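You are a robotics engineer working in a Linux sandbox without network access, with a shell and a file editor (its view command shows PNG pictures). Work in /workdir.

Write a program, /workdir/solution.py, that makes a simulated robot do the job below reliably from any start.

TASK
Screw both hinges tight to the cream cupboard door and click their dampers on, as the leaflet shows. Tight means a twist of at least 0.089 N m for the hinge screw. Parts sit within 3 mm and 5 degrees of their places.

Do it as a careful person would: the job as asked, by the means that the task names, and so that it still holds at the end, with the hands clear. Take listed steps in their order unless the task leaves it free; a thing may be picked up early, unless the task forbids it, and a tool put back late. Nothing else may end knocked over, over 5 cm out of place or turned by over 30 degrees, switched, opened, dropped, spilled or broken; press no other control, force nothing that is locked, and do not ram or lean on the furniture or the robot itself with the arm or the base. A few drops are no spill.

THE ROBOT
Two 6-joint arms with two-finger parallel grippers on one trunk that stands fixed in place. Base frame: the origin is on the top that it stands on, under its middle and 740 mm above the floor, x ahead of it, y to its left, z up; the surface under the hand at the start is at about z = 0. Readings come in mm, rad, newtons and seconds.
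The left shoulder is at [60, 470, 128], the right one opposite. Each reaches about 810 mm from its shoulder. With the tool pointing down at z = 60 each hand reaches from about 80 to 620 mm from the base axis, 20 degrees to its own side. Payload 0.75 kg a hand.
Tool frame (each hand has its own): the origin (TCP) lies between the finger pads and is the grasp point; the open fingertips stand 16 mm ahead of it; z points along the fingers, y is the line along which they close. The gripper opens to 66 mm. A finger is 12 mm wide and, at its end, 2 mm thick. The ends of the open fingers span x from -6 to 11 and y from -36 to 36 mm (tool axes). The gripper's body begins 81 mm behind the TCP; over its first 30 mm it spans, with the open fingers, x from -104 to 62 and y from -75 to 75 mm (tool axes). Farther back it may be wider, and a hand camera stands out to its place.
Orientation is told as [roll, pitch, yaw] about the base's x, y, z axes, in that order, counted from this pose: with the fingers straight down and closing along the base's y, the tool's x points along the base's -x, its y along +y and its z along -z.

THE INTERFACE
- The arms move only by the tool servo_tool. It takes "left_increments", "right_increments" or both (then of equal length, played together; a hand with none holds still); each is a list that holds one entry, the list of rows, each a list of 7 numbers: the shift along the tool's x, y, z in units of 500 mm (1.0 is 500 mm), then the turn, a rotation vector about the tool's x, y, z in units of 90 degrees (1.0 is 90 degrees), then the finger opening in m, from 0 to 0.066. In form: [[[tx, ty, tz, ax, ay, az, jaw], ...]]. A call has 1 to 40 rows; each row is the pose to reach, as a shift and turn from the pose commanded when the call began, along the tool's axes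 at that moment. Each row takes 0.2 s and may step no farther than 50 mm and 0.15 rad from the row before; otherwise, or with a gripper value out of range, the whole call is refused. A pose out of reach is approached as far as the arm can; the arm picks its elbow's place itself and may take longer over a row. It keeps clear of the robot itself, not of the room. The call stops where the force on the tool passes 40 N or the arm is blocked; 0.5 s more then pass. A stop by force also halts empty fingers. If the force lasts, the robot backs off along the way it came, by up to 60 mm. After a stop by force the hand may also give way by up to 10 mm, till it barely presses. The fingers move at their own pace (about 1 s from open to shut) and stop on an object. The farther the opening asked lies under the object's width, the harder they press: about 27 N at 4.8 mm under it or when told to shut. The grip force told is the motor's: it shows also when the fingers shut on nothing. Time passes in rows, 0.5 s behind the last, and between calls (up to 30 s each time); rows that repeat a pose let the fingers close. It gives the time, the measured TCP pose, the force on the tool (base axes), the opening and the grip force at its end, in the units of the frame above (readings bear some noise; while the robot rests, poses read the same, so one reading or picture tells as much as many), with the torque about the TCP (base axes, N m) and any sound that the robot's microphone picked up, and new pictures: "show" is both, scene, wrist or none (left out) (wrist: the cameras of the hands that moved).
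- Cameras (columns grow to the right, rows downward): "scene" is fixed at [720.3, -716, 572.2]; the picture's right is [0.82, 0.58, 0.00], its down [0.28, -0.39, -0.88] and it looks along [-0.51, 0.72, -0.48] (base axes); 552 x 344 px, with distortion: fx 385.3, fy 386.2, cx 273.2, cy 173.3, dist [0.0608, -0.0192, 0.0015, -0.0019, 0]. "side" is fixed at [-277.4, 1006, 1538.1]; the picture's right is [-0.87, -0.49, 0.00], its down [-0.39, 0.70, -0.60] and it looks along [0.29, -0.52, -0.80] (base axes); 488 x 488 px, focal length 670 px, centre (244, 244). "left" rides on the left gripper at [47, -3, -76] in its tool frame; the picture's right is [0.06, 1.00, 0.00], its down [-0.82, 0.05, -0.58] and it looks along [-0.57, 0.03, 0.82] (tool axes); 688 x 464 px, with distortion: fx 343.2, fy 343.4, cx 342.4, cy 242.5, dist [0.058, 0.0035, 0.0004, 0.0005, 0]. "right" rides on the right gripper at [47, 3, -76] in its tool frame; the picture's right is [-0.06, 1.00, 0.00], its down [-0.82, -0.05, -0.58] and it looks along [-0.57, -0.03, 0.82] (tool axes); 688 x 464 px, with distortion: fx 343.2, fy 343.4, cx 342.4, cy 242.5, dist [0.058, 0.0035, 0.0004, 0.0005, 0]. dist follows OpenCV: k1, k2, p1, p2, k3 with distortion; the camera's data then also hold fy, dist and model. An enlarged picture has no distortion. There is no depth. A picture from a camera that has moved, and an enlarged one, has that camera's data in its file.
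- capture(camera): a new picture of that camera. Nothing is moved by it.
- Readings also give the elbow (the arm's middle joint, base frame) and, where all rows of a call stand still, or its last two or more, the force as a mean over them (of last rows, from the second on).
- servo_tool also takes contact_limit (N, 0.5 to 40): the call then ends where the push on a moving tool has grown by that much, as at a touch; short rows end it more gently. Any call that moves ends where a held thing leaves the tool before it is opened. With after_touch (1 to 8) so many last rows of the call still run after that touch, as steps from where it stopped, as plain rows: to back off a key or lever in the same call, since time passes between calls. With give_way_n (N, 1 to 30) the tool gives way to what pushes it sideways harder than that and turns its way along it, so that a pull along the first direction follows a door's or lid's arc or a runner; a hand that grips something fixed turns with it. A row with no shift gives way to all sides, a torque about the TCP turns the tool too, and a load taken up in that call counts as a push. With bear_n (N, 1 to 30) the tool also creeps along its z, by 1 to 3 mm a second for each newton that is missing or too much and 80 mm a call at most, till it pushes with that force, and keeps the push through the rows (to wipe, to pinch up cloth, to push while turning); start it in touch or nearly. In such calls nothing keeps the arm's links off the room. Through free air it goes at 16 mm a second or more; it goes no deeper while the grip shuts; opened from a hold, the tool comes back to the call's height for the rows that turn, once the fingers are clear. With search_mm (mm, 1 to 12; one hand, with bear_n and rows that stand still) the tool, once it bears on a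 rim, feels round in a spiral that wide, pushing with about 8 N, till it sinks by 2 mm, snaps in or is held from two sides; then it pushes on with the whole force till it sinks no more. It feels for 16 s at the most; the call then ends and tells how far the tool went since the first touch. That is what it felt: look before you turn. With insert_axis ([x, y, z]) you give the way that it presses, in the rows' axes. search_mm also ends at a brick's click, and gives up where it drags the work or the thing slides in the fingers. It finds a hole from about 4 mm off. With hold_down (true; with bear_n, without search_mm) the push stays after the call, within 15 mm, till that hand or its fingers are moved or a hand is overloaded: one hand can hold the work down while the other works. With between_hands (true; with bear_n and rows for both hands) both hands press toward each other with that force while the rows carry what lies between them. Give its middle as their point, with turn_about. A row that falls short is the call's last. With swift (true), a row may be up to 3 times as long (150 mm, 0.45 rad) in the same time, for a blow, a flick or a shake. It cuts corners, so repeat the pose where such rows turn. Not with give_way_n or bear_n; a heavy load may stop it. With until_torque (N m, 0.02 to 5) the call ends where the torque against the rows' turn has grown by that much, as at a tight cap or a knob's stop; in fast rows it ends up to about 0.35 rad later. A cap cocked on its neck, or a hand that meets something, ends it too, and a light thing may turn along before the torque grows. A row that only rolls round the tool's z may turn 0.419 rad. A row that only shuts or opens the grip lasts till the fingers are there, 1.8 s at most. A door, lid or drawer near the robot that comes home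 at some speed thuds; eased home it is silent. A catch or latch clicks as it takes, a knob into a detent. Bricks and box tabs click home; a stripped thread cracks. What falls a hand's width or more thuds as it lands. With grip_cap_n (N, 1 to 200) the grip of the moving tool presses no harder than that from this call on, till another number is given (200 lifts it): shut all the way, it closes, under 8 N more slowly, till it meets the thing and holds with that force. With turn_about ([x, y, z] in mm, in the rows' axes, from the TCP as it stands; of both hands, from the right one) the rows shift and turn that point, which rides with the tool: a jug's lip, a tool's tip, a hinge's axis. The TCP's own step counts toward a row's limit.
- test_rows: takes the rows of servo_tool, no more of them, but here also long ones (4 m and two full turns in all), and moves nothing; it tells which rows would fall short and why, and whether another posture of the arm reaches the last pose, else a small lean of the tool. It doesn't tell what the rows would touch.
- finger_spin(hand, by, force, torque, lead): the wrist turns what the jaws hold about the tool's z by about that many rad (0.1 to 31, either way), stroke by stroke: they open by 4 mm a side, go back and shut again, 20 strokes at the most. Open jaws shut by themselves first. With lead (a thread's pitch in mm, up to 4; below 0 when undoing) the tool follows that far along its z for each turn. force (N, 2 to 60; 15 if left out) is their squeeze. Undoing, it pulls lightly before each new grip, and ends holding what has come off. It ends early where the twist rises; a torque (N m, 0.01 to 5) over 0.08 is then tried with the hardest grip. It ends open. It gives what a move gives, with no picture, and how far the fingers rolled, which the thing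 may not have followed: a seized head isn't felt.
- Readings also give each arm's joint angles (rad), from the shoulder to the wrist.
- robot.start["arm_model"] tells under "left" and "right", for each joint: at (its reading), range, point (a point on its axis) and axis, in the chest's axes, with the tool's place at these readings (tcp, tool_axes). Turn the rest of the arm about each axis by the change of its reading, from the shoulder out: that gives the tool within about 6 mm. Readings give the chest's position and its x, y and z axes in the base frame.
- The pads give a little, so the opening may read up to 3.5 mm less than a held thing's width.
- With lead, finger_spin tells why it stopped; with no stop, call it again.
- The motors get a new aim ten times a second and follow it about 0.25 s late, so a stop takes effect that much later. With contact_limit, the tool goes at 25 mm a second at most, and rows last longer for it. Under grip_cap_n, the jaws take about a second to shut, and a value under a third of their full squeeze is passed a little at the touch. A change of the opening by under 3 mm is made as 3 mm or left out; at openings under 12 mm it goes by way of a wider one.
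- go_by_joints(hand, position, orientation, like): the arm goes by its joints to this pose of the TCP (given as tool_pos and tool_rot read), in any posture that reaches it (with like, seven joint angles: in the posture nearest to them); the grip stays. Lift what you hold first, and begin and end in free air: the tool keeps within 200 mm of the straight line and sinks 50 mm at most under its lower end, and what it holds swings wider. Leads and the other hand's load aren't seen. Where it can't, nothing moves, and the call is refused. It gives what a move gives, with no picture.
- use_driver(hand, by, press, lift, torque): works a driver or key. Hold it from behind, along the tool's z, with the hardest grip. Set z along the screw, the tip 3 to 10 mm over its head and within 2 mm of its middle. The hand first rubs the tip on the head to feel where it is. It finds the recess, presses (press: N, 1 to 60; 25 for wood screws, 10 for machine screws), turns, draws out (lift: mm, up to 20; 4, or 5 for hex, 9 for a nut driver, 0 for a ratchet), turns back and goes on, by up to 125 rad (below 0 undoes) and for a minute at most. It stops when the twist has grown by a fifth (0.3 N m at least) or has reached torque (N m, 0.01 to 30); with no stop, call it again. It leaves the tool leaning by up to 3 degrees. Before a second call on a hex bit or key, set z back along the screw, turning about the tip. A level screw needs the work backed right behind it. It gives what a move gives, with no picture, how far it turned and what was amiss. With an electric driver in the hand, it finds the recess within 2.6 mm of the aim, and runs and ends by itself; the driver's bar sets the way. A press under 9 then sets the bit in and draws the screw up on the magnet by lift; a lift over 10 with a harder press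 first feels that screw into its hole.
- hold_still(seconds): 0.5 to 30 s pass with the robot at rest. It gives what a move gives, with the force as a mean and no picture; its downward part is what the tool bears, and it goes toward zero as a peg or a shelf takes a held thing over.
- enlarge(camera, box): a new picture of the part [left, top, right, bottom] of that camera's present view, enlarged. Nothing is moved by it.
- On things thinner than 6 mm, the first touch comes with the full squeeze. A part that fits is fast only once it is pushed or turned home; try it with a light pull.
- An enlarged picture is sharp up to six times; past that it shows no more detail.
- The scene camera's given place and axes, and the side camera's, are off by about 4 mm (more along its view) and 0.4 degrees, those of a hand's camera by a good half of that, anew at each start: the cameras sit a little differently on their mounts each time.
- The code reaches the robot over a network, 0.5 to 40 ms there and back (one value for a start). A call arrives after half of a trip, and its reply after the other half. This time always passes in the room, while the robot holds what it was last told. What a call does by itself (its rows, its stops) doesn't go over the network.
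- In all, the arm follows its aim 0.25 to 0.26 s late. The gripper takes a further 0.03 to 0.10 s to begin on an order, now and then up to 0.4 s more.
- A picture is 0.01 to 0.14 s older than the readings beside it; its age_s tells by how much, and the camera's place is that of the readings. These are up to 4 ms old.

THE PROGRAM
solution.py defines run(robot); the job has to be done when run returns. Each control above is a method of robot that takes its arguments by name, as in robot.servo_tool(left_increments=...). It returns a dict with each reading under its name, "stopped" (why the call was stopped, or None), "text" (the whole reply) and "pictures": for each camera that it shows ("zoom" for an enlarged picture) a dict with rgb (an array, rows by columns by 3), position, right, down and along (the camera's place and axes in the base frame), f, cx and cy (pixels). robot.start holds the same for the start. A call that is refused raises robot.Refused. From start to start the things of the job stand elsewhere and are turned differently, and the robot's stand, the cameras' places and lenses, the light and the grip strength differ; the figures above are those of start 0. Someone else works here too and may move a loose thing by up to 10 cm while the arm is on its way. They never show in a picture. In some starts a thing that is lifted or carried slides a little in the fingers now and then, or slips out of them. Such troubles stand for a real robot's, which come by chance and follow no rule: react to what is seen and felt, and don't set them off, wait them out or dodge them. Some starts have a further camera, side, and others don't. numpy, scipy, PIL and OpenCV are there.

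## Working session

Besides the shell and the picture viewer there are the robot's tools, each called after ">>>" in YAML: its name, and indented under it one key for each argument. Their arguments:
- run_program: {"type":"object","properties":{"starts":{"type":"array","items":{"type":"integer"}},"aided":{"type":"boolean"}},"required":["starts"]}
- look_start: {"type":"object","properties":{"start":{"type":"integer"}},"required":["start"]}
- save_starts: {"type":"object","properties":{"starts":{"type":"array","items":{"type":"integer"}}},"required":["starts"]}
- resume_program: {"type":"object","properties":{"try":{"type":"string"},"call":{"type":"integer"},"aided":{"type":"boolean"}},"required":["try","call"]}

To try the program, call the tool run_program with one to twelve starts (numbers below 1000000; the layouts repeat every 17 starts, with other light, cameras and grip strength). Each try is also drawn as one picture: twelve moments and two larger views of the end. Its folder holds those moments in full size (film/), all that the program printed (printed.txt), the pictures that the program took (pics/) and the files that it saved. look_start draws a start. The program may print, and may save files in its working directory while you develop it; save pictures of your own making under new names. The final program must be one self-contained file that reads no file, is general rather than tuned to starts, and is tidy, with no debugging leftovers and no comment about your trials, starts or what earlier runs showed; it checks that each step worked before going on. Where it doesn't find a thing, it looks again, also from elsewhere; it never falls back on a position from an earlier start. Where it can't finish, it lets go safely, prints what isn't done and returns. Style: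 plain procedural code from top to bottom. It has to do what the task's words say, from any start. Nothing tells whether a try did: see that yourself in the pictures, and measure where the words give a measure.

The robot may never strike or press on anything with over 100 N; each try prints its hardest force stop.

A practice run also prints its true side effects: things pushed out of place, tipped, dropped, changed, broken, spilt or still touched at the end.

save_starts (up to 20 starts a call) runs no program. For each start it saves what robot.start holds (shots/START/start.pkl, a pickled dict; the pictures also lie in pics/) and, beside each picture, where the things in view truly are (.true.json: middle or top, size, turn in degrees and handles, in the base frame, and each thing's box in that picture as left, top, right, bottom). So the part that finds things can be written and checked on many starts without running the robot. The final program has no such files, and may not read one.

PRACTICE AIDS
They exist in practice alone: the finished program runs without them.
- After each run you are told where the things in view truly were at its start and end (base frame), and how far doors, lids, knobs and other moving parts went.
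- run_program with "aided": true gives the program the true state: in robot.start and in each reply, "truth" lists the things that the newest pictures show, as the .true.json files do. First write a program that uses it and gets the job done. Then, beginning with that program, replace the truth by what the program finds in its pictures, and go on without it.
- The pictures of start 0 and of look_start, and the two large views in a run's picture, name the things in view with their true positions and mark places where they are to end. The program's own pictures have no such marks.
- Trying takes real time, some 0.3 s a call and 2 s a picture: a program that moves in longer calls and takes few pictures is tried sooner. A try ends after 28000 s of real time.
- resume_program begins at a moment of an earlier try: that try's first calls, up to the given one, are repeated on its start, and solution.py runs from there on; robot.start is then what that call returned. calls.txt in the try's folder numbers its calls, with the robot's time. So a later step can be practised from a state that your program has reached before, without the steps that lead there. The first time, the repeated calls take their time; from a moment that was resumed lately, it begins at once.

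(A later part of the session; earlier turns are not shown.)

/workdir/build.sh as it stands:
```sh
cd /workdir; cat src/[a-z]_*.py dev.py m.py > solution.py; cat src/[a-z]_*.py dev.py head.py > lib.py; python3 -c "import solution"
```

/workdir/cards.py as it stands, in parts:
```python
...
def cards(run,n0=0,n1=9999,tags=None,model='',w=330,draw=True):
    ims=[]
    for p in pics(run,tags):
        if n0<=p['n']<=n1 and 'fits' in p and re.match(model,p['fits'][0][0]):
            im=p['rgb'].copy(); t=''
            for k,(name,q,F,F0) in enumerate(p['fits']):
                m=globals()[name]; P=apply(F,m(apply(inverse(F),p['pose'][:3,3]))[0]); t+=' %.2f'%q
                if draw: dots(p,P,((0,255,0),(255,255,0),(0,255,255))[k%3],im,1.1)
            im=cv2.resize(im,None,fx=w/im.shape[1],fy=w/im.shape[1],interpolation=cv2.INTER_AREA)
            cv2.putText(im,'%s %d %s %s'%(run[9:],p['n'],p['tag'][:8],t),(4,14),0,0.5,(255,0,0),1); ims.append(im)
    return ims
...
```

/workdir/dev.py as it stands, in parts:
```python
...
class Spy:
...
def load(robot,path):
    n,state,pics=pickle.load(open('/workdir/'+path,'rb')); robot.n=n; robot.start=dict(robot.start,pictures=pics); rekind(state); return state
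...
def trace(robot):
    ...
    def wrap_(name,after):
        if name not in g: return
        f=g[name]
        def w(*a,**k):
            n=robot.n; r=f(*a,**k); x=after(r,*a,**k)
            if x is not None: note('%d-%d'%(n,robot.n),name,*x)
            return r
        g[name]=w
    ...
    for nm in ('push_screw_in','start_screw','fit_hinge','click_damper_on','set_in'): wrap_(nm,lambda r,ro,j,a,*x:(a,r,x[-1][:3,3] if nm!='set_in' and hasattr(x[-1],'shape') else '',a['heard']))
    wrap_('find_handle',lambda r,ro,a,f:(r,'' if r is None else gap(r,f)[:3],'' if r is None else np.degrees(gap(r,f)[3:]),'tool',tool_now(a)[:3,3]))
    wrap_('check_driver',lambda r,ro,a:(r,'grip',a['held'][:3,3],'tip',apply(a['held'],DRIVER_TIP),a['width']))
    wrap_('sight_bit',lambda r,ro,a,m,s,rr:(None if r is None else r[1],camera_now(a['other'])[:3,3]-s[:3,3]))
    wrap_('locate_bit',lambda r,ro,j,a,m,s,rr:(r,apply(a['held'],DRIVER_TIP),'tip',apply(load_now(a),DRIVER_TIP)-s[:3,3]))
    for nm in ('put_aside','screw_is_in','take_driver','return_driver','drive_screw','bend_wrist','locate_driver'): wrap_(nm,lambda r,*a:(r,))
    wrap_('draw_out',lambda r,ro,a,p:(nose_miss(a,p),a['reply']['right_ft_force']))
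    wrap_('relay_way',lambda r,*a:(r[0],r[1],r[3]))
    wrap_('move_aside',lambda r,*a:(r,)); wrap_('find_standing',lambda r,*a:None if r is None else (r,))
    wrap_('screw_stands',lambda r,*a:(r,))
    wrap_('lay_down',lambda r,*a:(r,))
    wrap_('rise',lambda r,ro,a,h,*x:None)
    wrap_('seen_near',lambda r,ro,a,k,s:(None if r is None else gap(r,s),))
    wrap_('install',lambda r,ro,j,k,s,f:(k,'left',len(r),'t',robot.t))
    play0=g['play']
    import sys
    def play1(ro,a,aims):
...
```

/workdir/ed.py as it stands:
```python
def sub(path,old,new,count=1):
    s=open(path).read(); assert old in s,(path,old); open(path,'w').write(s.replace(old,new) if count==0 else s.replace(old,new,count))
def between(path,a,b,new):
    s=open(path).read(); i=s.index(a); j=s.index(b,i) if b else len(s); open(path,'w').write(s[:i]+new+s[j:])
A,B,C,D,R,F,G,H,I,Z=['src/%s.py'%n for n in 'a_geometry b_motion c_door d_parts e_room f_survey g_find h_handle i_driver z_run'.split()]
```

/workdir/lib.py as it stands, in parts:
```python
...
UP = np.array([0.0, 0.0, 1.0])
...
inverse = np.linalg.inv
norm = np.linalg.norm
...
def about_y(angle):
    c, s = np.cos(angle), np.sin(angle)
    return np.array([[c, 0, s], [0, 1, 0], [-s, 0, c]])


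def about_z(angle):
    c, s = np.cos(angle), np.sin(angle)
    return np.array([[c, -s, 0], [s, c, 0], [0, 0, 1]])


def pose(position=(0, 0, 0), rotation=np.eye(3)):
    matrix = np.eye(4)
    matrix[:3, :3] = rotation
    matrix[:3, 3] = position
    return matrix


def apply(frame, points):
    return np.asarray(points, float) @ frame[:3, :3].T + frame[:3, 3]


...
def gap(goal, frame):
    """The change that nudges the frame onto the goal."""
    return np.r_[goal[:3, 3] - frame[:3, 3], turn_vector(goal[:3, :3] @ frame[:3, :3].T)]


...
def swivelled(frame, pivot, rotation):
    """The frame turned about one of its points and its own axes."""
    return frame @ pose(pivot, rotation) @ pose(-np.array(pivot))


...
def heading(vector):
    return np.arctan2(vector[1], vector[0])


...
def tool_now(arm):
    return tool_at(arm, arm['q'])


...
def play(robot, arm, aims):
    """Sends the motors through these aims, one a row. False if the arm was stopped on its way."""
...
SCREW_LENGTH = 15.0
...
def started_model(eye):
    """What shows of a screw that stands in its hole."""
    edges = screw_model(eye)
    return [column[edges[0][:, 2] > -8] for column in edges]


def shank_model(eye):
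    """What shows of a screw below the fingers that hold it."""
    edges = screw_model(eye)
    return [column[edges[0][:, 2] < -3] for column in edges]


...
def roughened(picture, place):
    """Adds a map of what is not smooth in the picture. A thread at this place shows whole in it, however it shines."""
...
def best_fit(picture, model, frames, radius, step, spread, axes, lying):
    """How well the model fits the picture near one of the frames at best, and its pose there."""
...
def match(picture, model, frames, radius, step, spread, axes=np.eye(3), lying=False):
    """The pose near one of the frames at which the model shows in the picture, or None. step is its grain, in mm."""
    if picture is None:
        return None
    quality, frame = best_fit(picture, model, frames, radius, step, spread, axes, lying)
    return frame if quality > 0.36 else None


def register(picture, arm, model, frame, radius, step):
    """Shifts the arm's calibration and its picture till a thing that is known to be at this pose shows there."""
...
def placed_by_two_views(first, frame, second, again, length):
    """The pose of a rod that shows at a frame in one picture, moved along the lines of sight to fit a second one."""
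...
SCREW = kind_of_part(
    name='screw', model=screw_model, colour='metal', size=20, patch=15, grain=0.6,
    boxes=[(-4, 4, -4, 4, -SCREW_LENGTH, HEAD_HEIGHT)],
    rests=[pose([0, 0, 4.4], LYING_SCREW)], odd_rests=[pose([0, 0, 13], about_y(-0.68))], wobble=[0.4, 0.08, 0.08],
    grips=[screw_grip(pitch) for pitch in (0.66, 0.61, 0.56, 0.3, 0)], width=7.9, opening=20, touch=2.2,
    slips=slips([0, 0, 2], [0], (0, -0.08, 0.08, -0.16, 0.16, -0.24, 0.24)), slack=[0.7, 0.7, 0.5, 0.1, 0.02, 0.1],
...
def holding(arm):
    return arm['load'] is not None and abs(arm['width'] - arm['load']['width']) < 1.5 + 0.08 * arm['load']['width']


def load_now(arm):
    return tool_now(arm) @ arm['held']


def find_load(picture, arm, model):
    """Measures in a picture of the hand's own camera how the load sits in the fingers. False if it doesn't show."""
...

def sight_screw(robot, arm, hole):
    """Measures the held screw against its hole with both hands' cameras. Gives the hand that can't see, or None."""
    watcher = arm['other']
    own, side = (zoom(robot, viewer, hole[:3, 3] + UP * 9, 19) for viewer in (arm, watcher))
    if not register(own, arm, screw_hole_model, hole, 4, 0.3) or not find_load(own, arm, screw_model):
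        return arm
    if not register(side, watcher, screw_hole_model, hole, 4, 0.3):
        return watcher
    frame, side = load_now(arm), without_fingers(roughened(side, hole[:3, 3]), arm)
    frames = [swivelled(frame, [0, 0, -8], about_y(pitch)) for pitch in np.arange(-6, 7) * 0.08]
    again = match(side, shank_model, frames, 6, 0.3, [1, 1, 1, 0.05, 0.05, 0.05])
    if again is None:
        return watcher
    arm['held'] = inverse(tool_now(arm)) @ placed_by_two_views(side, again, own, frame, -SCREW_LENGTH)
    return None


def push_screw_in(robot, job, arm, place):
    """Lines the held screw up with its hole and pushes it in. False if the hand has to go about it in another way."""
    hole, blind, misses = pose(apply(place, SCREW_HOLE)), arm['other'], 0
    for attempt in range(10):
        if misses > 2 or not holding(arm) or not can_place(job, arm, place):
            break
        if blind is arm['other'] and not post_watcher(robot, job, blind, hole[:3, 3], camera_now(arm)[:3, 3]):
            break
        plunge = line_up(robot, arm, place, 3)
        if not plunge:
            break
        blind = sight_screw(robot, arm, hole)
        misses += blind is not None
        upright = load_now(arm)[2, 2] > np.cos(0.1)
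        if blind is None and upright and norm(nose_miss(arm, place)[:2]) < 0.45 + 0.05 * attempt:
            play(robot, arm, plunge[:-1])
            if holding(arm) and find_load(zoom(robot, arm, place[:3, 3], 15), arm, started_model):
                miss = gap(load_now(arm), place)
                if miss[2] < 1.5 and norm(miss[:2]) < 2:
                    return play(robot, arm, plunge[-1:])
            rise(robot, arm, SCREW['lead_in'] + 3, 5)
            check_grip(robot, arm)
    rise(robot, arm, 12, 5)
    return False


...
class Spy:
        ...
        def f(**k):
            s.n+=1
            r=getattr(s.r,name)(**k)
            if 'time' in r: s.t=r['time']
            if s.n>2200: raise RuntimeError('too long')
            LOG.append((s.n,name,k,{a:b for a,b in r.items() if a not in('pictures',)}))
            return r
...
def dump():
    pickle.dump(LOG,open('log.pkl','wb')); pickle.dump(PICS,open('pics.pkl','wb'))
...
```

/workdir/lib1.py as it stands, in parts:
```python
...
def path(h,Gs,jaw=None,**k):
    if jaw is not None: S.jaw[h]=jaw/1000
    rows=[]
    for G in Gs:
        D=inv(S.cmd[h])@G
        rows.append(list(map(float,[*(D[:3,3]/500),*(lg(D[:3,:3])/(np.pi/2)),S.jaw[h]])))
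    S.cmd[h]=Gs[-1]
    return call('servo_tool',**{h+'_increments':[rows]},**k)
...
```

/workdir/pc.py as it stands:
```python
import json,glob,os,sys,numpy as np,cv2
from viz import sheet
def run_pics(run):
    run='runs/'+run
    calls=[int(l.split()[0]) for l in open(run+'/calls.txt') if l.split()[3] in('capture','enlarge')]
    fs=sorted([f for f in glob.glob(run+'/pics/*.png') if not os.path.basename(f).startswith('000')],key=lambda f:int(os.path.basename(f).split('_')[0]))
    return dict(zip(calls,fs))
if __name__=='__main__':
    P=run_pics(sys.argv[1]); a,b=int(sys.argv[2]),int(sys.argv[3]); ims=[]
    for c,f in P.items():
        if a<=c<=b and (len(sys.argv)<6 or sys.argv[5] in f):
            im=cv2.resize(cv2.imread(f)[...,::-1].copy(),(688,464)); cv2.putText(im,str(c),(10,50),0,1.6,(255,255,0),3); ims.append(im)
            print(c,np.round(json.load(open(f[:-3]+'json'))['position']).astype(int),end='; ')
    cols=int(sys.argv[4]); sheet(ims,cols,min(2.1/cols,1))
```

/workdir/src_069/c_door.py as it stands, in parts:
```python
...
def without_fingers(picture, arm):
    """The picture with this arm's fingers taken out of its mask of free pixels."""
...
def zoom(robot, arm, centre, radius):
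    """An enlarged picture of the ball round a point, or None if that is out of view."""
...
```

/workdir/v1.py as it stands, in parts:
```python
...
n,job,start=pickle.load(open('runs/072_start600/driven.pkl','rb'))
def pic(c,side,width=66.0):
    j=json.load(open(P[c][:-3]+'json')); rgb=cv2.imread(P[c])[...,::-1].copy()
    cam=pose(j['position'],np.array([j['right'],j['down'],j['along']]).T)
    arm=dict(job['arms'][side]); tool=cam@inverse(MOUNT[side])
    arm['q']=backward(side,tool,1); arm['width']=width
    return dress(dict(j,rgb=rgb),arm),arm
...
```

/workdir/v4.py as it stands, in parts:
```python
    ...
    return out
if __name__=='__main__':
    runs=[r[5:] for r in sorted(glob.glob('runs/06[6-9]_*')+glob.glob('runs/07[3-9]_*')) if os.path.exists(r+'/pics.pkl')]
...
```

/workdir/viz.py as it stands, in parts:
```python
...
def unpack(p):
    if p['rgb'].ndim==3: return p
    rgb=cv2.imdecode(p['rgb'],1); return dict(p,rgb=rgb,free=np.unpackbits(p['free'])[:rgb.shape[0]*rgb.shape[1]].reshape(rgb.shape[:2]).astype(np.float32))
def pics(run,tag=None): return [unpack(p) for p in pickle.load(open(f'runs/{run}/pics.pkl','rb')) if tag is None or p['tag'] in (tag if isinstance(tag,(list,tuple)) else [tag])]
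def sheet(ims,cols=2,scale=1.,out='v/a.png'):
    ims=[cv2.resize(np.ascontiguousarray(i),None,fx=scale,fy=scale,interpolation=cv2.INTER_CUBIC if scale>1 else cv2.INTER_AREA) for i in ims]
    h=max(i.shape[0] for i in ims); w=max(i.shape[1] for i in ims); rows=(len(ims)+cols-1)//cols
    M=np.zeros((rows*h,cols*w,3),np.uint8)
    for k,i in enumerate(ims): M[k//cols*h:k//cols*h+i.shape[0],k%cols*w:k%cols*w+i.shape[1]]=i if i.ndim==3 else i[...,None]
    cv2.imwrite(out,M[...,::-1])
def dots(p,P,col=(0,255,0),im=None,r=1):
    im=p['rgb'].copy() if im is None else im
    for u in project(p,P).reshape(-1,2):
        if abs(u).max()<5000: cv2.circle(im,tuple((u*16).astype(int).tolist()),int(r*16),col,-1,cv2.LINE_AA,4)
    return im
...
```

>>> run_program:
  starts: [550,551,552,553]
  aided: true

```text
start 550: the program ran to its end; ended at 1863 s after 838 calls; force stops 0; side effects: none; picture: runs/073_start550/film.png
truly, at the start (base frame, mm): cup hinge middle [524.0, 346.0, 11.0], turned -81.0 degrees; cup hinge middle [234.0, 77.0, 11.0], turned 119.0 degrees; hinge damper middle [221.0, 215.0, 9.0], turned 54.0 degrees; hinge screw middle [215.0, -134.0, 3.0], turned -92.0 degrees; hinge screw middle [284.0, -38.0, 4.0], turned -102.0 degrees; hinge damper middle [490.0, 447.0, 9.0], turned 102.0 degrees; hinge screw middle [177.0, -38.0, 4.0], turned -159.0 degrees; hinge screw middle [89.0, -168.0, 3.0], turned 180.0 degrees; cupboard door middle [430.0, 30.0, 9.0], turned -90.0 degrees; electric cross screwdriver middle [466.0, -263.0, 159.0], turned -100.0 degrees; way bar (green end pushed in: it drives in; red: o middle [462.0, -262.0, 108.0], slid to 5.0 (shut -5.0, open 5.0); electric cross screwdriver shaft middle [467.0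, -264.0, 55.0], turned to 0.0 degrees (shut 0.0, open 360.0); cross screwdriver middle [452.0, -346.0, 101.0], turned -100.0 degrees; tool block middle [460.0, -306.0, 35.0], turned -100.0 degrees; leaflet middle [707.0, 92.0, 133.0], turned -90.0 degrees
truly, at the end (base frame, mm): cup hinge middle [294.0, -70.0, 22.0], turned -89.0 degrees; cup hinge middle [294.0, 131.0, 22.0], turned -90.0 degrees; hinge damper middle [221.0, 215.0, 9.0], turned 54.0 degrees; hinge screw middle [335.0, 154.0, 25.0], turned -69.0 degrees; hinge damper middle [490.0, 447.0, 9.0], turned 102.0 degrees; hinge screw middle [335.0, 106.0, 25.0], turned 105.0 degrees; cross screwdriver middle [452.0, -346.0, 101.0], turned -100.0 degrees; electric cross screwdriver middle [466.0, -263.0, 159.0], turned -100.0 degrees; way bar (green end pushed in: it drives in; red: o middle [462.0, -262.0, 108.0], slid to 5.0 (shut -5.0, open 5.0); cupboard door middle [430.0, 30.0, 9.0], turned -90.0 degrees; tool block middle [460.0, -306.0, 35.0], turned -100.0 degrees; electric cross screwdriver shaft middle [467.0, -264.0, 55.0], turned to 0.0 degrees (shut 0.0, open 360.0)
truly, parts that move: way bar (green end pushed in: it drives in; red: o slides from -5 (shut) to 5 (open) mm: 5 at the start, 5 to 5 on the way, 5 at the end; electric cross screwdriver shaft turns from 0 (shut) to 360 (open) degrees: 0 at the start, 0 to 0 on the way, 0 at the end
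cal@122 hinges@184 lean@215 stand@347 lean@566 stand@767 screws@836 Both hinges are screwed tight and both dampers are on.

start 551: the program crashed; ended at 4414 s after 2201 calls; force stops 0; side effects: hinge screw0 is still touched; picture: runs/073_start551/film.png
truly, at the start (base frame, mm): cup hinge middle [402.0, 313.0, 11.0], turned 87.0 degrees; cup hinge middle [231.0, 185.0, 11.0], turned 29.0 degrees; hinge damper middle [620.0, 364.0, 9.0], turned 138.0 degrees; hinge screw middle [177.0, 36.0, 3.0], turned 163.0 degrees; hinge screw middle [415.0, -276.0, 3.0], turned -28.0 degrees; hinge damper middle [551.0, 219.0, 9.0], turned -26.0 degrees; hinge screw middle [182.0, -92.0, 3.0], turned -19.0 degrees; hinge screw middle [123.0, -162.0, 3.0], turned -157.0 degrees; cupboard door middle [430.0, -20.0, 9.0], turned -90.0 degrees; electric cross screwdriver middle [504.0, -284.0, 159.0], turned -91.0 degrees; way bar (green end pushed in: it drives in; red: o middle [499.0, -285.0, 108.0], slid to 5.0 (shut -5.0, open 5.0); electric cross screwdriver shaft middle [505.0, -285.0, 55.0], turned to 0.0 degrees (shut 0.0, open 360.0); cross screwdriver middle [504.0, -369.0, 101.0], turned -91.0 degrees; tool block middle [504.0, -327.0, 35.0], turned -91.0 degrees; leaflet middle [696.0, -16.0, 133.0], turned -89.0 degrees
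truly, at the end (base frame, mm): cup hinge middle [294.0, 80.0, 22.0], turned -90.0 degrees; cup hinge middle [295.0, -120.0, 22.0], turned -90.0 degrees; hinge damper middle [620.0, 364.0, 9.0], turned 138.0 degrees; hinge screw middle [113.0, -151.0, 30.0], turned -138.0 degrees; hinge screw middle [415.0, -276.0, 3.0], turned -28.0 degrees; hinge damper middle [551.0, 219.0, 9.0], turned -26.0 degrees; hinge screw middle [182.0, -92.0, 3.0], turned -19.0 degrees; hinge screw middle [336.0, -96.0, 15.0], turned -55.0 degrees; cupboard door middle [430.0, -20.0, 9.0], turned -90.0 degrees; electric cross screwdriver shaft middle [505.0, -285.0, 55.0], turned to 0.0 degrees (shut 0.0, open 360.0); way bar (green end pushed in: it drives in; red: o middle [499.0, -285.0, 108.0], slid to 5.0 (shut -5.0, open 5.0); tool block middle [504.0, -327.0, 35.0], turned -91.0 degrees; electric cross screwdriver middle [504.0, -284.0, 159.0], turned -91.0 degrees; cross screwdriver middle [504.0, -369.0, 101.0], turned -91.0 degrees
truly, parts that move: way bar (green end pushed in: it drives in; red: o slides from -5 (shut) to 5 (open) mm: 5 at the start, 5 to 5 on the way, 5 at the end; electric cross screwdriver shaft turns from 0 (shut) to 360 (open) degrees: 0 at the start, 0 to 0 on the way, 0 at the end
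cal@116 hinges@181 lean@208 Traceback (most recent call last):
  File "<frozen runpy>", line 203, in _run_module_as_main
  File "<frozen runpy>", line 88, in _run_code
  File "solution.py", line 2480, in run
    try: main(robot)
         ~~~~^^^^^^^
  File "solution.py", line 2523, in main
    real_run(robot)
    ~~~~~~~~^^^^^^^
  File "solution.py", line 2351, in run
    undone = assemble(robot, job)
  File "solution.py", line 2339, in assemble
    loose = fasten(robot, job, screw_slots(hinges))
  File "solution.py", line 2319, in fasten
    empty = install(robot, job, SCREW, empty, start_screw)
  File "solution.py", line 2522, in <lambda>
    g['install']=lambda ro,job,kind,slots,fit:[] if kind is DAMPER else inst(ro,job,kind,slots,fit)
                                                                        ~~~~^^^^^^^^^^^^^^^^^^^^^^^
  File "solution.py", line 2473, in w
    r=f(ro,job,*a); t=tag(*a); note('##',t,str(robot.n))
  File "solution.py", line 2412, in w
    n=robot.n; r=f(*a,**k); x=after(r,*a,**k)
                 ~^^^^^^^^
  File "solution.py", line 2034, in install
    elif seen is None or not pick(robot, job, arm, kind, seen, grip):
                             ~~~~^^^^^^^^^^^^^^^^^^^^^^^^^^^^^^^^^^^
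  File "solution.py", line 2412, in w
    n=robot.n; r=f(*a,**k); x=after(r,*a,**k)
                 ~^^^^^^^^
  File "solution.py", line 1774, in pick
    check_grip(robot, arm)
    ~~~~~~~~~~^^^^^^^^^^^^
  File "solution.py", line 1733, in check_grip
    picture = zoom(robot, arm, middle_of(kind, load_now(arm)), 0.55 * kind['size'] + 4)
  File "solution.py", line 442, in zoom
    return dress(robot.enlarge(camera=arm['side'], box=box)['pictures']['zoom'], arm)
                 ~~~~~~~~~~~~~^^^^^^^^^^^^^^^^^^^^^^^^^^^^^
  File "solution.py", line 2367, in f
    if s.n>2200: raise RuntimeError('too long')
                 ^^^^^^^^^^^^^^^^^^^^^^^^^^^^^^
RuntimeError: too long

start 552: the program ran to its end; ended at 2248 s after 973 calls; force stops 0; side effects: none; picture: runs/073_start552/film.png
truly, at the start (base frame, mm): cup hinge middle [270.0, 455.0, 11.0], turned -154.0 degrees; cup hinge middle [183.0, 222.0, 11.0], turned -106.0 degrees; hinge damper middle [410.0, 414.0, 9.0], turned 142.0 degrees; hinge screw middle [132.0, -141.0, 3.0], turned -162.0 degrees; hinge screw middle [209.0, -178.0, 3.0], turned -36.0 degrees; hinge damper middle [200.0, 60.0, 9.0], turned -13.0 degrees; hinge screw middle [219.0, -427.0, 3.0], turned -120.0 degrees; cupboard door middle [430.0, -20.0, 9.0], turned -90.0 degrees; electric cross screwdriver middle [470.0, -308.0, 159.0], turned -125.0 degrees; way bar (green end pushed in: it drives in; red: o middle [466.0, -306.0, 108.0], slid to 5.0 (shut -5.0, open 5.0); cross screwdriver middle [423.0, -378.0, 101.0], turned -125.0 degrees; tool block middle [446.0, -344.0, 35.0], turned -125.0 degrees; leaflet middle [694.0, -41.0, 133.0], turned -90.0 degrees
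truly, at the end (base frame, mm): cup hinge middle [294.0, -121.0, 22.0], turned -90.0 degrees; cup hinge middle [294.0, 79.0, 22.0], turned -90.0 degrees; hinge damper middle [410.0, 414.0, 9.0], turned 142.0 degrees; hinge screw middle [324.0, -149.0, 22.0], turned -93.0 degrees; hinge screw middle [335.0, -97.0, 25.0], turned 38.0 degrees; hinge damper middle [200.0, 60.0, 9.0], turned -13.0 degrees; hinge screw middle [335.0, 104.0, 25.0], turned -70.0 degrees; hinge screw middle [336.0, -145.0, 25.0], turned -4.0 degrees; cross screwdriver middle [423.0, -378.0, 101.0], turned -125.0 degrees; electric cross screwdriver middle [470.0, -308.0, 159.0], turned -125.0 degrees; way bar (green end pushed in: it drives in; red: o middle [466.0, -306.0, 108.0], slid to 5.0 (shut -5.0, open 5.0); tool block middle [446.0, -344.0, 35.0], turned -125.0 degrees; electric cross screwdriver shaft middle [470.0, -309.0, 55.0], turned to 0.0 degrees (shut 0.0, open 360.0); cupboard door middle [430.0, -21.0, 9.0], turned -90.0 degrees
truly, parts that move: way bar (green end pushed in: it drives in; red: o slides from -5 (shut) to 5 (open) mm: 5 at the start, 5 to 5 on the way, 5 at the end; electric cross screwdriver shaft turns from 0 (shut) to 360 (open) degrees: 0 at the start, 0 to 0 on the way, 0 at the end
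cal@116 hinges@194 lean@224 stand@315 lean@594 screws@851 Not done: 1 screws to tighten

start 553: the program crashed; ended at 4522 s after 2201 calls; force stops 0; side effects: hinge screw3 is still touched; picture: runs/073_start553/film.png
truly, at the start (base frame, mm): cup hinge middle [269.0, 404.0, 11.0], turned 38.0 degrees; cup hinge middle [288.0, 233.0, 15.0], turned -73.0 degrees; hinge damper middle [504.0, 347.0, 9.0], turned 18.0 degrees; hinge damper middle [412.0, 225.0, 9.0], turned 0.0 degrees; hinge screw middle [313.0, -326.0, 3.0], turned -57.0 degrees; hinge screw middle [347.0, -470.0, 3.0], turned -101.0 degrees; electric cross screwdriver middle [412.0, -288.0, 159.0], turned -62.0 degrees; way bar (green end pushed in: it drives in; red: o middle [408.0, -290.0, 108.0], slid to 5.0 (shut -5.0, open 5.0); cupboard door middle [430.0, -20.0, 9.0], turned -90.0 degrees; electric cross screwdriver shaft middle [413.0, -288.0, 55.0], turned to 0.0 degrees (shut 0.0, open 360.0); cross screwdriver middle [453.0, -361.0, 101.0], turned -62.0 degrees; tool block middle [433.0, -325.0, 35.0], turned -62.0 degrees; leaflet middle [692.0, -6.0, 133.0], turned -90.0 degrees
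truly, at the end (base frame, mm): cup hinge middle [294.0, -121.0, 22.0], turned -90.0 degrees; cup hinge middle [294.0, 80.0, 22.0], turned -90.0 degrees; hinge damper middle [504.0, 347.0, 9.0], turned 18.0 degrees; hinge screw middle [335.0, 104.0, 15.0], turned -154.0 degrees; hinge damper middle [412.0, 225.0, 9.0], turned 0.0 degrees; hinge screw middle [334.0, 103.0, 37.0], turned 132.0 degrees; cupboard door middle [430.0, -21.0, 9.0], turned -90.0 degrees; leaflet middle [692.0, -6.0, 133.0], turned -90.0 degrees; electric cross screwdriver shaft middle [413.0, -288.0, 55.0], turned to 0.0 degrees (shut 0.0, open 360.0); way bar (green end pushed in: it drives in; red: o middle [408.0, -290.0, 108.0], slid to 5.0 (shut -5.0, open 5.0); electric cross screwdriver middle [412.0, -288.0, 159.0], turned -62.0 degrees; tool block middle [433.0, -325.0, 35.0], turned -62.0 degrees
truly, parts that move: way bar (green end pushed in: it drives in; red: o slides from -5 (shut) to 5 (open) mm: 5 at the start, 5 to 5 on the way, 5 at the end; electric cross screwdriver shaft turns from 0 (shut) to 360 (open) degrees: 0 at the start, 0 to 0 on the way, 0 at the end
n))
  File "solution.py", line 2412, in w
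    n=robot.n; r=f(*a,**k); x=after(r,*a,**k)
                 ~^^^^^^^^
  File "solution.py", line 2037, in install
    elif index is not None and fit(robot, job, arm, slots[index]):
                               ~~~^^^^^^^^^^^^^^^^^^^^^^^^^^^^^^^
  File "solution.py", line 2412, in w
    n=robot.n; r=f(*a,**k); x=after(r,*a,**k)
                 ~^^^^^^^^
  File "solution.py", line 1969, in start_screw
    if push_screw_in(robot, job, arm, place) or not holding(arm):
       ~~~~~~~~~~~~~^^^^^^^^^^^^^^^^^^^^^^^^
  File "solution.py", line 2505, in push1
    if key in done or not holding(arm) or not can_place(job,arm,place): return push0(ro,job,arm,place)
                                                                               ~~~~~^^^^^^^^^^^^^^^^^^
  File "solution.py", line 2412, in w
    n=robot.n; r=f(*a,**k); x=after(r,*a,**k)
                 ~^^^^^^^^
  File "solution.py", line 1933, in push_screw_in
    if blind is arm['other'] and not post_watcher(robot, job, blind, hole[:3, 3], camera_now(arm)[:3, 3]):
                                     ~~~~~~~~~~~~^^^^^^^^^^^^^^^^^^^^^^^^^^^^^^^^^^^^^^^^^^^^^^^^^^^^^^^^
  File "solution.py", line 2412, in w
    n=robot.n; r=f(*a,**k); x=after(r,*a,**k)
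                 ~^^^^^^^^
  File "solution.py", line 1907, in post_watcher
    return any(travel(robot, job, watcher, q) for q, _ in posts[:4])
  File "solution.py", line 1907, in <genexpr>
    return any(travel(robot, job, watcher, q) for q, _ in posts[:4])
               ~~~~~~^^^^^^^^^^^^^^^^^^^^^^^^
  File "solution.py", line 2412, in w
    n=robot.n; r=f(*a,**k); x=after(r,*a,**k)
                 ~^^^^^^^^
  File "solution.py", line 1082, in travel
    return stops is not None and (not stops or swing(robot, arm, stops))
                                               ~~~~~^^^^^^^^^^^^^^^^^^^
  File "solution.py", line 301, in swing
    if not play(robot, arm, leads(arm, arm['q'], path)):
           ~~~~^^^^^^^^^^^^^^^^^^^^^^^^^^^^^^^^^^^^^^^^
  File "solution.py", line 2451, in play1
    r=play0(ro,a,aims); who=sys._getframe(1).f_code.co_name
  File "solution.py", line 2412, in w
    n=robot.n; r=f(*a,**k); x=after(r,*a,**k)
                 ~^^^^^^^^
  File "solution.py", line 263, in play
    reply = robot.servo_tool(**{side + '_increments': [rows]})
  File "solution.py", line 2367, in f
    if s.n>2200: raise RuntimeError('too long')
                 ^^^^^^^^^^^^^^^^^^^^^^^^^^^^^^
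RuntimeError: too long
```

```bash
cd /workdir && for s in 550 551 552 553; do echo "== $s"; grep -E "## DROP|find_standing|start_screw|screw_stands| pick .* screw|move_aside|survey_again" runs/073_start$s/trace.txt | cut -c1-110 | awk '/DROP/{n=0} {n++} n<=7' | head -34; done
```

```text
== 550
41-74 survey_again 
190-198 pick r screw True [-247.14  -65.29    4.74] w 7.80
## DROP 215 (np.float64(-94.0), np.float64(-76.0)) lean
221-222 screw_stands False
198-222 start_screw r False [-94.5 -76.   30.6] 
227-233 survey_again 
238-246 pick r screw True [-210.45 -161.01    5.21] w 7.50
256-265 pick r screw True [-272.69 -160.75    4.63] w 7.80
314-315 screw_stands True
## DROP 347 (np.float64(-94.0), np.float64(-124.0)) stand
353-354 screw_stands False
330-354 start_screw r False [ -94.5 -124.    30.6] 
358-360 find_standing <[ -90.  -125.1   36.9] z[-0.03  0.    1.  ]>
365-373 pick r screw True [ -92.74 -125.61   36.52] w 7.80
362-379 move_aside <[ -69.  -255.    15.1] z[-0.02 -0.    1.  ]>
381-388 pick r screw True [ -68.76 -254.98   16.27] w 7.80
## DROP 566 (np.float64(-94.0), np.float64(124.0)) lean
572-573 screw_stands False
548-573 start_screw l False [-94.5 124.   30.6] 
580-588 pick l screw True [-107.    121.03   23.22] w 8.10
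597-605 pick l screw True [-104.9   239.86    3.94] w 8.10
674-675 screw_stands True
605-675 start_screw l True [-94.5 124.   30.6] 
## DROP 767 (np.float64(-94.0), np.float64(76.0)) stand
773-774 screw_stands False
746-774 start_screw l False [-94.5  76.   30.6] 
780-787 pick l screw False [-108.1    72.43   22.61] w 20.00
791-798 pick l screw True [-107.77   70.42   23.82] w 7.80
835-836 screw_stands True
798-836 start_screw l True [-94.5  76.   30.6] 
== 551
42-71 survey_again 
185-194 pick r screw True [-306.72 -136.5     3.57] w 7.90
## DROP 208 (np.float64(-94.0), np.float64(-76.0)) lean
214-215 screw_stands False
194-215 start_screw r False [-94.5 -76.   30.6] 
218-220 find_standing <[-93.3 -86.7  30.8] z[ 0.08 -0.44  0.89]>
225-227 find_standing <[-90.1 -81.2  30.6] z[ 0.37 -0.5   0.78]>
232-234 find_standing <[-90.8 -80.5  30.6] z[ 0.31 -0.43  0.85]>
242-250 survey_again 
== 552
46-71 survey_again 
199-210 pick r screw True [-226.3  -159.59    4.61] w 7.80
## DROP 224 (np.float64(-94.0), np.float64(-76.0)) lean
230-231 screw_stands False
210-231 start_screw r False [-94.5 -76.   30.6] 
237-247 pick r screw True [-115.9   -78.56   22.93] w 17.90
235-253 move_aside <[-195.     3.     4.4] z[-0.85 -0.5   0.16]>
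257-264 pick l screw True [-194.58    3.84    4.58] w 7.80
281-282 screw_stands True
## DROP 315 (np.float64(-94.0), np.float64(-124.0)) stand
321-322 screw_stands False
294-322 start_screw r False [ -94.5 -124.    30.6] 
327-327 move_aside None
331-338 pick r screw True [-288.2   -66.72    4.46] w 7.80
346-352 pick r screw True [-299.07   14.62    4.41] w 7.80
352-449 start_screw r False [ -94.5 -124.    30.6] 
## DROP 594 (np.float64(-94.0), np.float64(124.0)) lean
600-601 screw_stands False
577-601 start_screw r False [-94.5 124.   30.6] 
613-619 pick l screw True [-108.48  127.4    23.31] w 8.20
610-625 move_aside <[-81.  324.    6.1] z[-0.54  0.84  0.06]>
631-644 pick l screw False [-82.2  324.31   5.45] w 28.10
628-646 move_aside <[-79.1 317.    4.7] z[0.15 0.98 0.11]>
== 553
44-75 survey_again 
171-177 survey_again 
207-215 pick r screw True [-121.7  -306.66    4.92] w 8.00
224-231 pick r screw True [-178.91 -437.2     4.51] w 8.00
## DROP 249 (np.float64(-94.0), np.float64(-76.0)) lean
255-256 screw_stands False
231-256 start_screw r False [-94.5 -76.   30.6] 
259-261 find_standing <[-90.8 -79.2  31. ] z[ 0.23 -0.34  0.91]>
264-270 pick l screw True [-90.98 -78.25  31.67] w 8.00
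297-298 screw_stands True
270-298 start_screw l True [-94.5 -76.   30.6] 
## DROP 330 (np.float64(-94.0), np.float64(-124.0)) stand
336-337 screw_stands False
312-337 start_screw r False [ -94.5 -124.    30.6] 
345-351 pick r screw True [-107.55 -125.58   23.45] w 18.10
343-357 move_aside <[-192.    -3.     4.4] z[-0.85  0.5   0.16]>
359-366 pick r screw True [-192.02   -3.3     3.98] w 8.00
381-382 screw_stands True
## DROP 463 (np.float64(-94.0), np.float64(124.0)) lean
469-470 screw_stands False
447-470 start_screw r False [-94.5 124.   30.6] 
473-475 find_standing <[-96.2 132.4  30.8] z[0.03 0.52 0.85]>
482-488 survey_again 
493-503 pick r screw True [ -87.   -447.18    4.2 ] w 8.00
503-549 start_screw r False [-94.5 124.   30.6] 
```

```bash
cd /workdir && python3 - <<'E'
from viz import *
ims=[]
for run,ns in (('073_start551',(215,218,220,223)),('073_start553',(256,261,470,475)),('073_start550',(222,225,227,360)),('073_start552',(322,325,327,449))):
    A=pickle.load(open(f'runs/{run}/pics.pkl','rb'))
    for n in ns:
        p=unpack(min(A,key=lambda p:abs(p['n']-n))); im=cv2.resize(p['rgb'],(688,464)); cv2.putText(im,'%s %d %s'%(run[-3:],p['n'],p['tag']),(10,40),0,1.1,(255,255,0),2); ims.append(im)
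sheet(ims,4,0.52)
E
```

```text
(no output)
```

View /workdir/v/a.png

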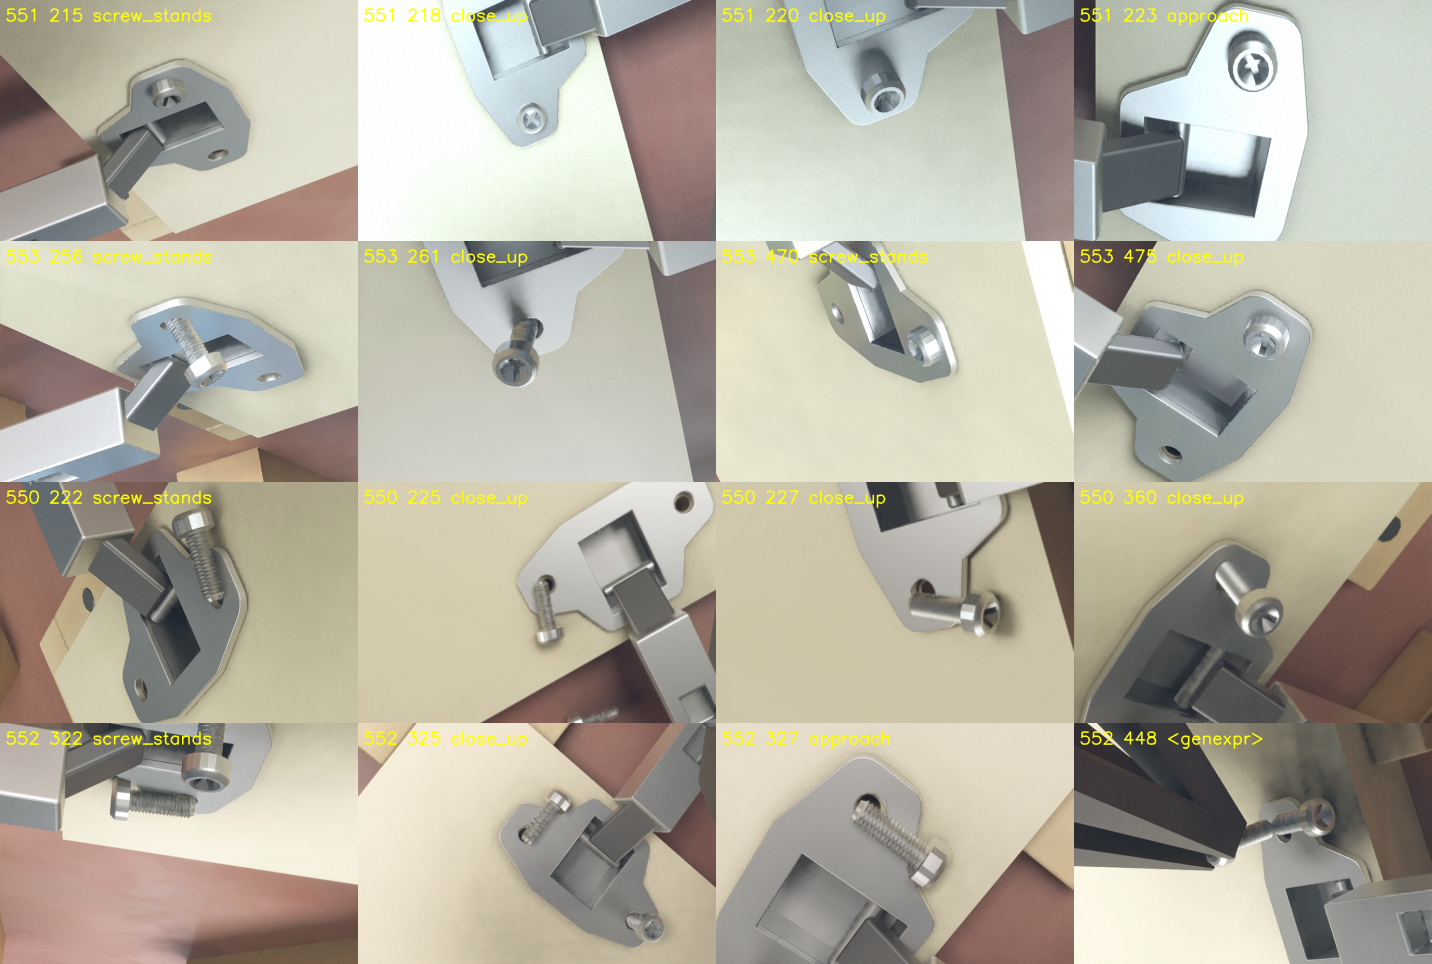

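```bash
cd /workdir && grep -n "def without_fingers" -A16 src/c_door.py | cut -d- -f2- ; grep -E "^(225|227)-" runs/073_start550/trace.txt | cut -c1-150; grep -E "^(32[3-7])-" runs/073_start552/trace.txt | cut -c1-150; python3 - <<'E'
from ed import *
between(H,'def sight_screw(','def push_screw_in(','''def screw_by_two_views(arm, own, side):
    """The pose of the held screw, or None. Its own hand's picture can't tell how it is pitched; that of the other can."""
    frame = load_now(arm)
    side = without_fingers(roughened(side, frame[:3, 3]), arm)
    frames = [swivelled(frame, [0, 0, -8], about_y(pitch)) for pitch in np.arange(-6, 7) * 0.08]
    again = match(side, shank_model, frames, 6, 0.3, [1, 1, 1, 0.05, 0.05, 0.05])
    return None if again is None else placed_by_two_views(side, again, own, frame, -SCREW_LENGTH)


def sight_screw(robot, arm, hole):
    """Measures the held screw against its hole with both hands' cameras. Gives the hand that can't see, or None."""
    watcher = arm['other']
    own, side = (zoom(robot, viewer, hole[:3, 3] + UP * 9, 19) for viewer in (arm, watcher))
    if not register(own, arm, screw_hole_model, hole, 4, 0.3) or not find_load(own, arm, screw_model):
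        return arm
    frame = screw_by_two_views(arm, own, side) if register(side, watcher, screw_hole_model, hole, 4, 0.3) else None
    if frame is None:
        return watcher
    arm['held'] = inverse(tool_now(arm)) @ frame
    return None


def has_entered(robot, arm, place):
    """Whether the held screw has gone into its hole, and has not swung aside in the fingers instead."""
    own, side = (zoom(robot, viewer, place[:3, 3], 17) for viewer in (arm, arm['other']))
    if not holding(arm) or side is None or not find_load(own, arm, started_model):
        return False
    frame = screw_by_two_views(arm, own, side)
    if frame is not None and frame[2, 2] < np.cos(0.25):
        arm['held'] = inverse(tool_now(arm)) @ frame
        return False
    miss = gap(load_now(arm), place)
    return miss[2] < 1.5 and norm(miss[:2]) < 2


''')
sub(H,'''            if holding(arm) and find_load(zoom(robot, arm, place[:3, 3], 15), arm, started_model):
                miss = gap(load_now(arm), place)
                if miss[2] < 1.5 and norm(miss[:2]) < 2:
                    return play(robot, arm, plunge[-1:])
''','''            if has_entered(robot, arm, place):
                return play(robot, arm, plunge[-1:])
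''')
sub('dev.py',"wrap_('move_aside',lambda r,*a:(r,));","wrap_('move_aside',lambda r,*a:(r,)); wrap_('has_entered',lambda r,*a:(r,)); wrap_('screw_by_two_views',lambda r,*a:(None if r is None else 'tilt %.2f'%np.arccos(min(r[2,2],1)),));")
E
cp m_full.py m.py; sh build.sh; python3 lint.py 120 v | tail -3; nproc
```

```text
49:def without_fingers(picture, arm):
    """The picture with this arm's fingers taken out of its mask of free pixels."""
    free = picture['free'].astype(np.uint8)
    for sign in (-1, 1):
        corners = project(picture, apply(tool_now(arm), finger_points(arm['width'], sign)[:12]))
        cv2.fillConvexPoly(free, cv2.convexHull(np.clip(corners, -9999, 9999).astype(np.int32)), 0)
    return dict(picture, free=cv2.erode(free, np.ones((9, 9), np.uint8), borderValue=0).astype(np.float32))


def dress(picture, arm):
    """Adds the camera's true pose, and a mask of what the hand's own fingers leave free."""
    return without_fingers(dict(picture, pose=camera_now(arm), free=np.ones(picture['rgb'].shape[:2])), arm)


def look(robot, arm):
    return dress(robot.capture(camera=arm['side'])['pictures'][arm['side']], arm)

225-225 best_fit screw_model q 0.48 <[-106.8  -70.7   22.8] z[-0.95  0.29  0.11]> d 
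225-225 best_fit screw_model q 0.34 <[-107.   -70.9   22.8] z[-0.95  0.29  0.11]> d 
225-225 best_fit screw_model q 0.17 <[-122.  -107.5   23.9] z[ 0.03 -0.98  0.19]> d [ 0.22 -4.45  0.29]
225-225 best_fit screw_model q 0.23 <[-121.3 -107.3   23.6] z[ 0.06 -0.98  0.18]> d [ 0.92 -4.28  0.07]
225-225 best_fit screw_model q 0.38 <[-105.9  -70.4   30.9] z[-0.61  0.23  0.76]> d 
225-225 best_fit screw_model q 0.53 <[-106.6  -69.7   31.1] z[-0.62  0.05  0.78]> d 
227-227 best_fit screw_model q 0.30 <[-101.8  -73.7   31. ] z[ 0.13 -0.4   0.91]> d 
227-227 best_fit screw_model q 0.22 <[-105.4  -75.6   31. ] z[-0.35 -0.23  0.91]> d 
227-233 survey_again 
325-325 best_fit screw_model q 0.35 <[-107.5 -122.1   22.8] z[-0.98  0.06  0.19]> d 
325-325 relay_way 13.05 r <[-246.  -204.     4.4] z[-0.95 -0.26  0.16]>
325-325 choose_way r None
327-327 best_fit screw_model q 0.34 <[-107.9 -123.5   22.7] z[-1.   -0.01  0.02]> d 
327-327 relay_way inf None None
327-327 choose_way None None
327-327 move_aside None
327-327 hint screw [-288.  -66.    0.]
unused in block_hole_model {'_eye'}
h 318 122
long 1
2
```

```bash
cd /workdir && python3 - <<'E'
from ed import *
sub(H,"The pose of the held screw, or None. Its own hand's picture can't tell how it is pitched; that of the other can.","The pose of the held screw, or None. Only the other hand's picture tells how it is pitched.")
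E
sh build.sh; cat > v5.py <<'E'
from viz import *
import lib
from multiprocessing import Pool
def one(run):
    out=[]; A=pickle.load(open(f'runs/{run}/pics.pkl','rb'))
    for i,p in enumerate(A):
        if p['tag']!='screw_stands' or A[i-1]['tag']!='push_screw_in' or not A[i-1].get('fits'): continue
        own=A[i-1]; frame=own['fits'][-1][2]; own=unpack(own); side=unpack(p)
        lib.tool_now=lambda arm:own['tool']
        arm=dict(held=inverse(own['tool'])@frame,width=8.0)
        qs=[]; bf=lib.best_fit
        def spy(*a):
            r=bf(*a); qs.append(r); return r
        lib.best_fit=spy; f=lib.screw_by_two_views(arm,own,side); lib.best_fit=bf
        q,g=qs[0]; tilt=None if f is None else np.arccos(min(f[2,2],1))
        v=without_fingers(side,arm); im=dots(side,apply(g,shank_model(apply(inverse(g),side['pose'][:3,3]))[0]),r=1.5); im[v['free']<0.5]//=3
        im=cv2.resize(im,(344,232)); cv2.putText(im,'%s %d q%.2f t%.2f'%(run[-3:],p['n'],q,-1 if tilt is None else tilt),(4,18),0,0.6,(255,255,0),2)
        out.append((q,-1 if tilt is None else tilt,im))
    return out
if __name__=='__main__':
    runs=[r[5:] for r in sorted(glob.glob('runs/06[34]_*')+glob.glob('runs/07[02]_*')) if os.path.exists(r+'/pics.pkl')]
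    R=sum(Pool(2).map(one,runs),[]); R.sort(key=lambda r:-r[1]); print(len(R),'none',sum(r[1]<0 for r in R),np.round([r[1] for r in R[:25]],2)); print(np.percentile([r[0] for r in R],[5,25,50,75,95]))
    sheet([r[2] for r in R[:8]+R[-4:]],4,1)
E
time python3 v5.py
```

```text
148 none 7 [0.53 0.53 0.52 0.45 0.39 0.28 0.28 0.27 0.26 0.25 0.24 0.23 0.22 0.2  0.17 0.17 0.17 0.16 0.14 0.13 0.13 0.12 0.12 0.12 0.12]
[0.37 0.43 0.5  0.56 0.63]
real	0m17.908s
user	0m29.147s
sys	0m1.713s
```

View /workdir/v/a.png

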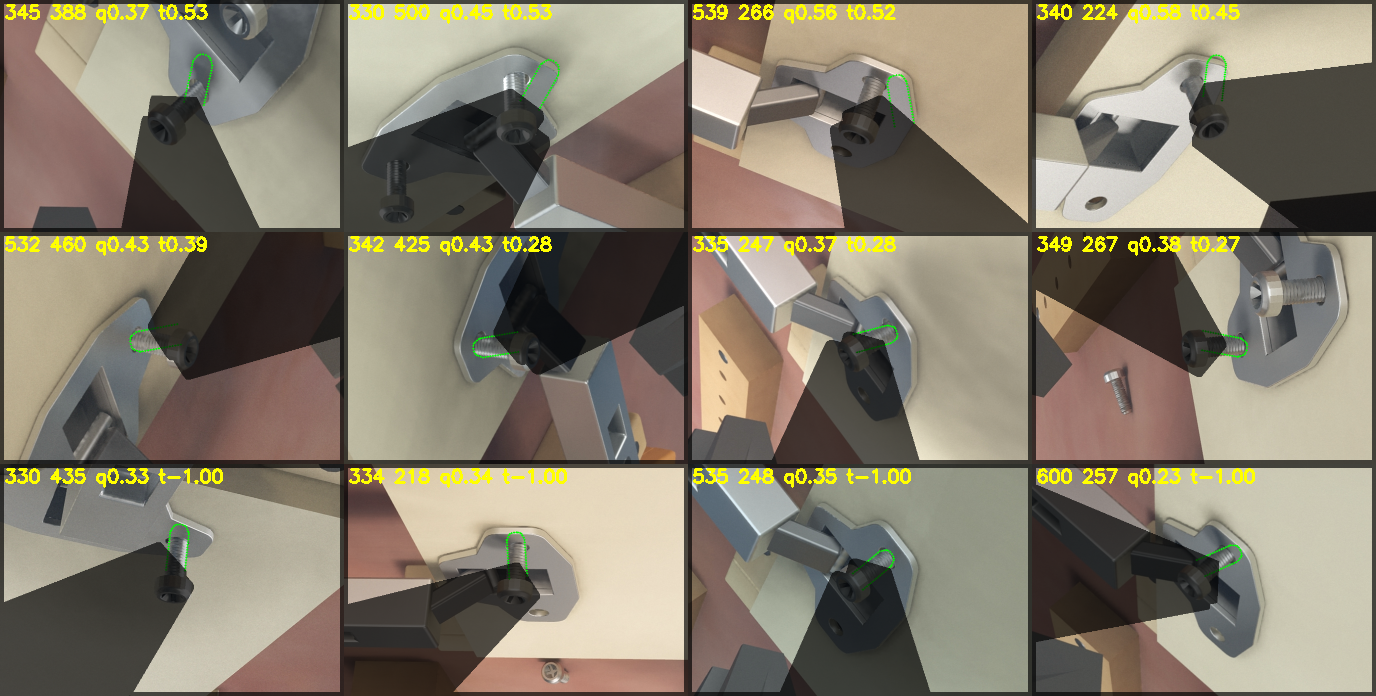

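```bash
cd /workdir && cat > v6.py <<'E'
from viz import *
import lib
from multiprocessing import Pool
def test(own,frame,tool):
    res=[]
    for view in (roughened(own,frame[:3,3]),own):
        res.append([best_fit(view,started_model,[swivelled(frame,[0,0,-13],about_y(a))],4,0.3,SCREW['slack'],tool[:3,:3],False) for a in (-0.5,0,0.5)])
    return res
def tile(own,f,text):
    im=dots(own,apply(f,started_model(apply(inverse(f),own['pose'][:3,3]))[0]),r=1.5)
    im=cv2.resize(im[:,150:-150],(230,272)); cv2.putText(im,text[0],(4,18),0,0.55,(255,255,0),2); cv2.putText(im,text[1],(4,265),0,0.55,(0,255,255),2); return im
def one(run):
    out=[]; A=pickle.load(open(f'runs/{run}/pics.pkl','rb'))
    for i,p in enumerate(A[:-1]):
        if p['tag']!='push_screw_in' or not p.get('fits'): continue
        own=unpack(p); frame=p['fits'][-1][2]; stood=A[i+1]['tag']=='screw_stands'
        res=test(own,frame,p['tool']); Q=np.array([[r[0] for r in rr] for rr in res]); k=Q.sum(0).argmax()
        out.append((stood,Q,tile(own,res[0][k][1],('%s %d %s'%(run[-3:],p['n'],stood),str(Q.mean(0).round(2))))))
    return out
if __name__=='__main__':
    runs=[r[5:] for r in sorted(glob.glob('runs/06[34]_*')+glob.glob('runs/07[02]_*')) if os.path.exists(r+'/pics.pkl')]
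    R=sum(Pool(2).map(one,runs),[]); pickle.dump(R,open('v6.pkl','wb'))
E
time python3 v6.py; cat > v7.py <<'E'
from v6 import *
from v1 import pic,job
R=pickle.load(open('v6.pkl','rb'))
hole=pose(SCREW['haunts'][3]+UP*2.8)
p,arm=pic(368,'right',8.0); register(p,arm,screw_hole_model,hole,4,0.3); job['arms']['right']['base']=arm['base']
p,arm=pic(371,'right',8.0); t=tool_now(arm); f=pose([-93.8,-124.8,31.7],about_z(heading(t[:3,1])-np.pi/2))
res=test(p,f,t); Q=np.array([[r[0] for r in rr] for rr in res]); print('371',Q.ravel())
for name,v in (('rough',0),('plain',1),('mean',slice(None))):
    m=lambda Q:(lambda q:max(q[0],q[2])-q[1])(Q[v] if name!='mean' else Q.mean(0))
    print(name,'371: %.2f'%m(Q),'stood',np.sort([m(r[1]) for r in R if r[0]])[::-1][:14],'others',np.sort([m(r[1]) for r in R if not r[0]])[::-1][:8])
R.sort(key=lambda r:-m(r[1])); print(len(R))
sheet([tile(p,res[0][Q.sum(0).argmax()][1],('371',str(Q.mean(0).round(2))))]+[r[2] for r in R[:17]],6,1)
E
python3 v7.py
```

```text
371 [0.   0.56 0.53 0.29 0.45 0.39]
rough 371: -0.02 stood [ 0.08  0.05  0.05  0.01  0.01  0.01 -0.   -0.   -0.02 -0.02 -0.02 -0.02 -0.03 -0.04] others [ 0.31  0.2   0.17  0.09  0.02 -0.01 -0.01 -0.02]
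plain 371: -0.06 stood [ 0.21  0.14  0.13  0.06  0.04  0.03  0.01  0.01  0.01  0.   -0.   -0.01 -0.02 -0.03] others [0.12 0.1  0.06 0.05 0.03 0.03 0.02 0.02]
mean 371: -0.04 stood [ 0.09  0.09  0.03  0.01  0.   -0.   -0.01 -0.01 -0.02 -0.02 -0.02 -0.03 -0.04 -0.04] others [ 0.22  0.04  0.03  0.01  0.   -0.03 -0.03 -0.04]
220
real	0m37.296s
user	1m9.007s
sys	0m2.749s
```

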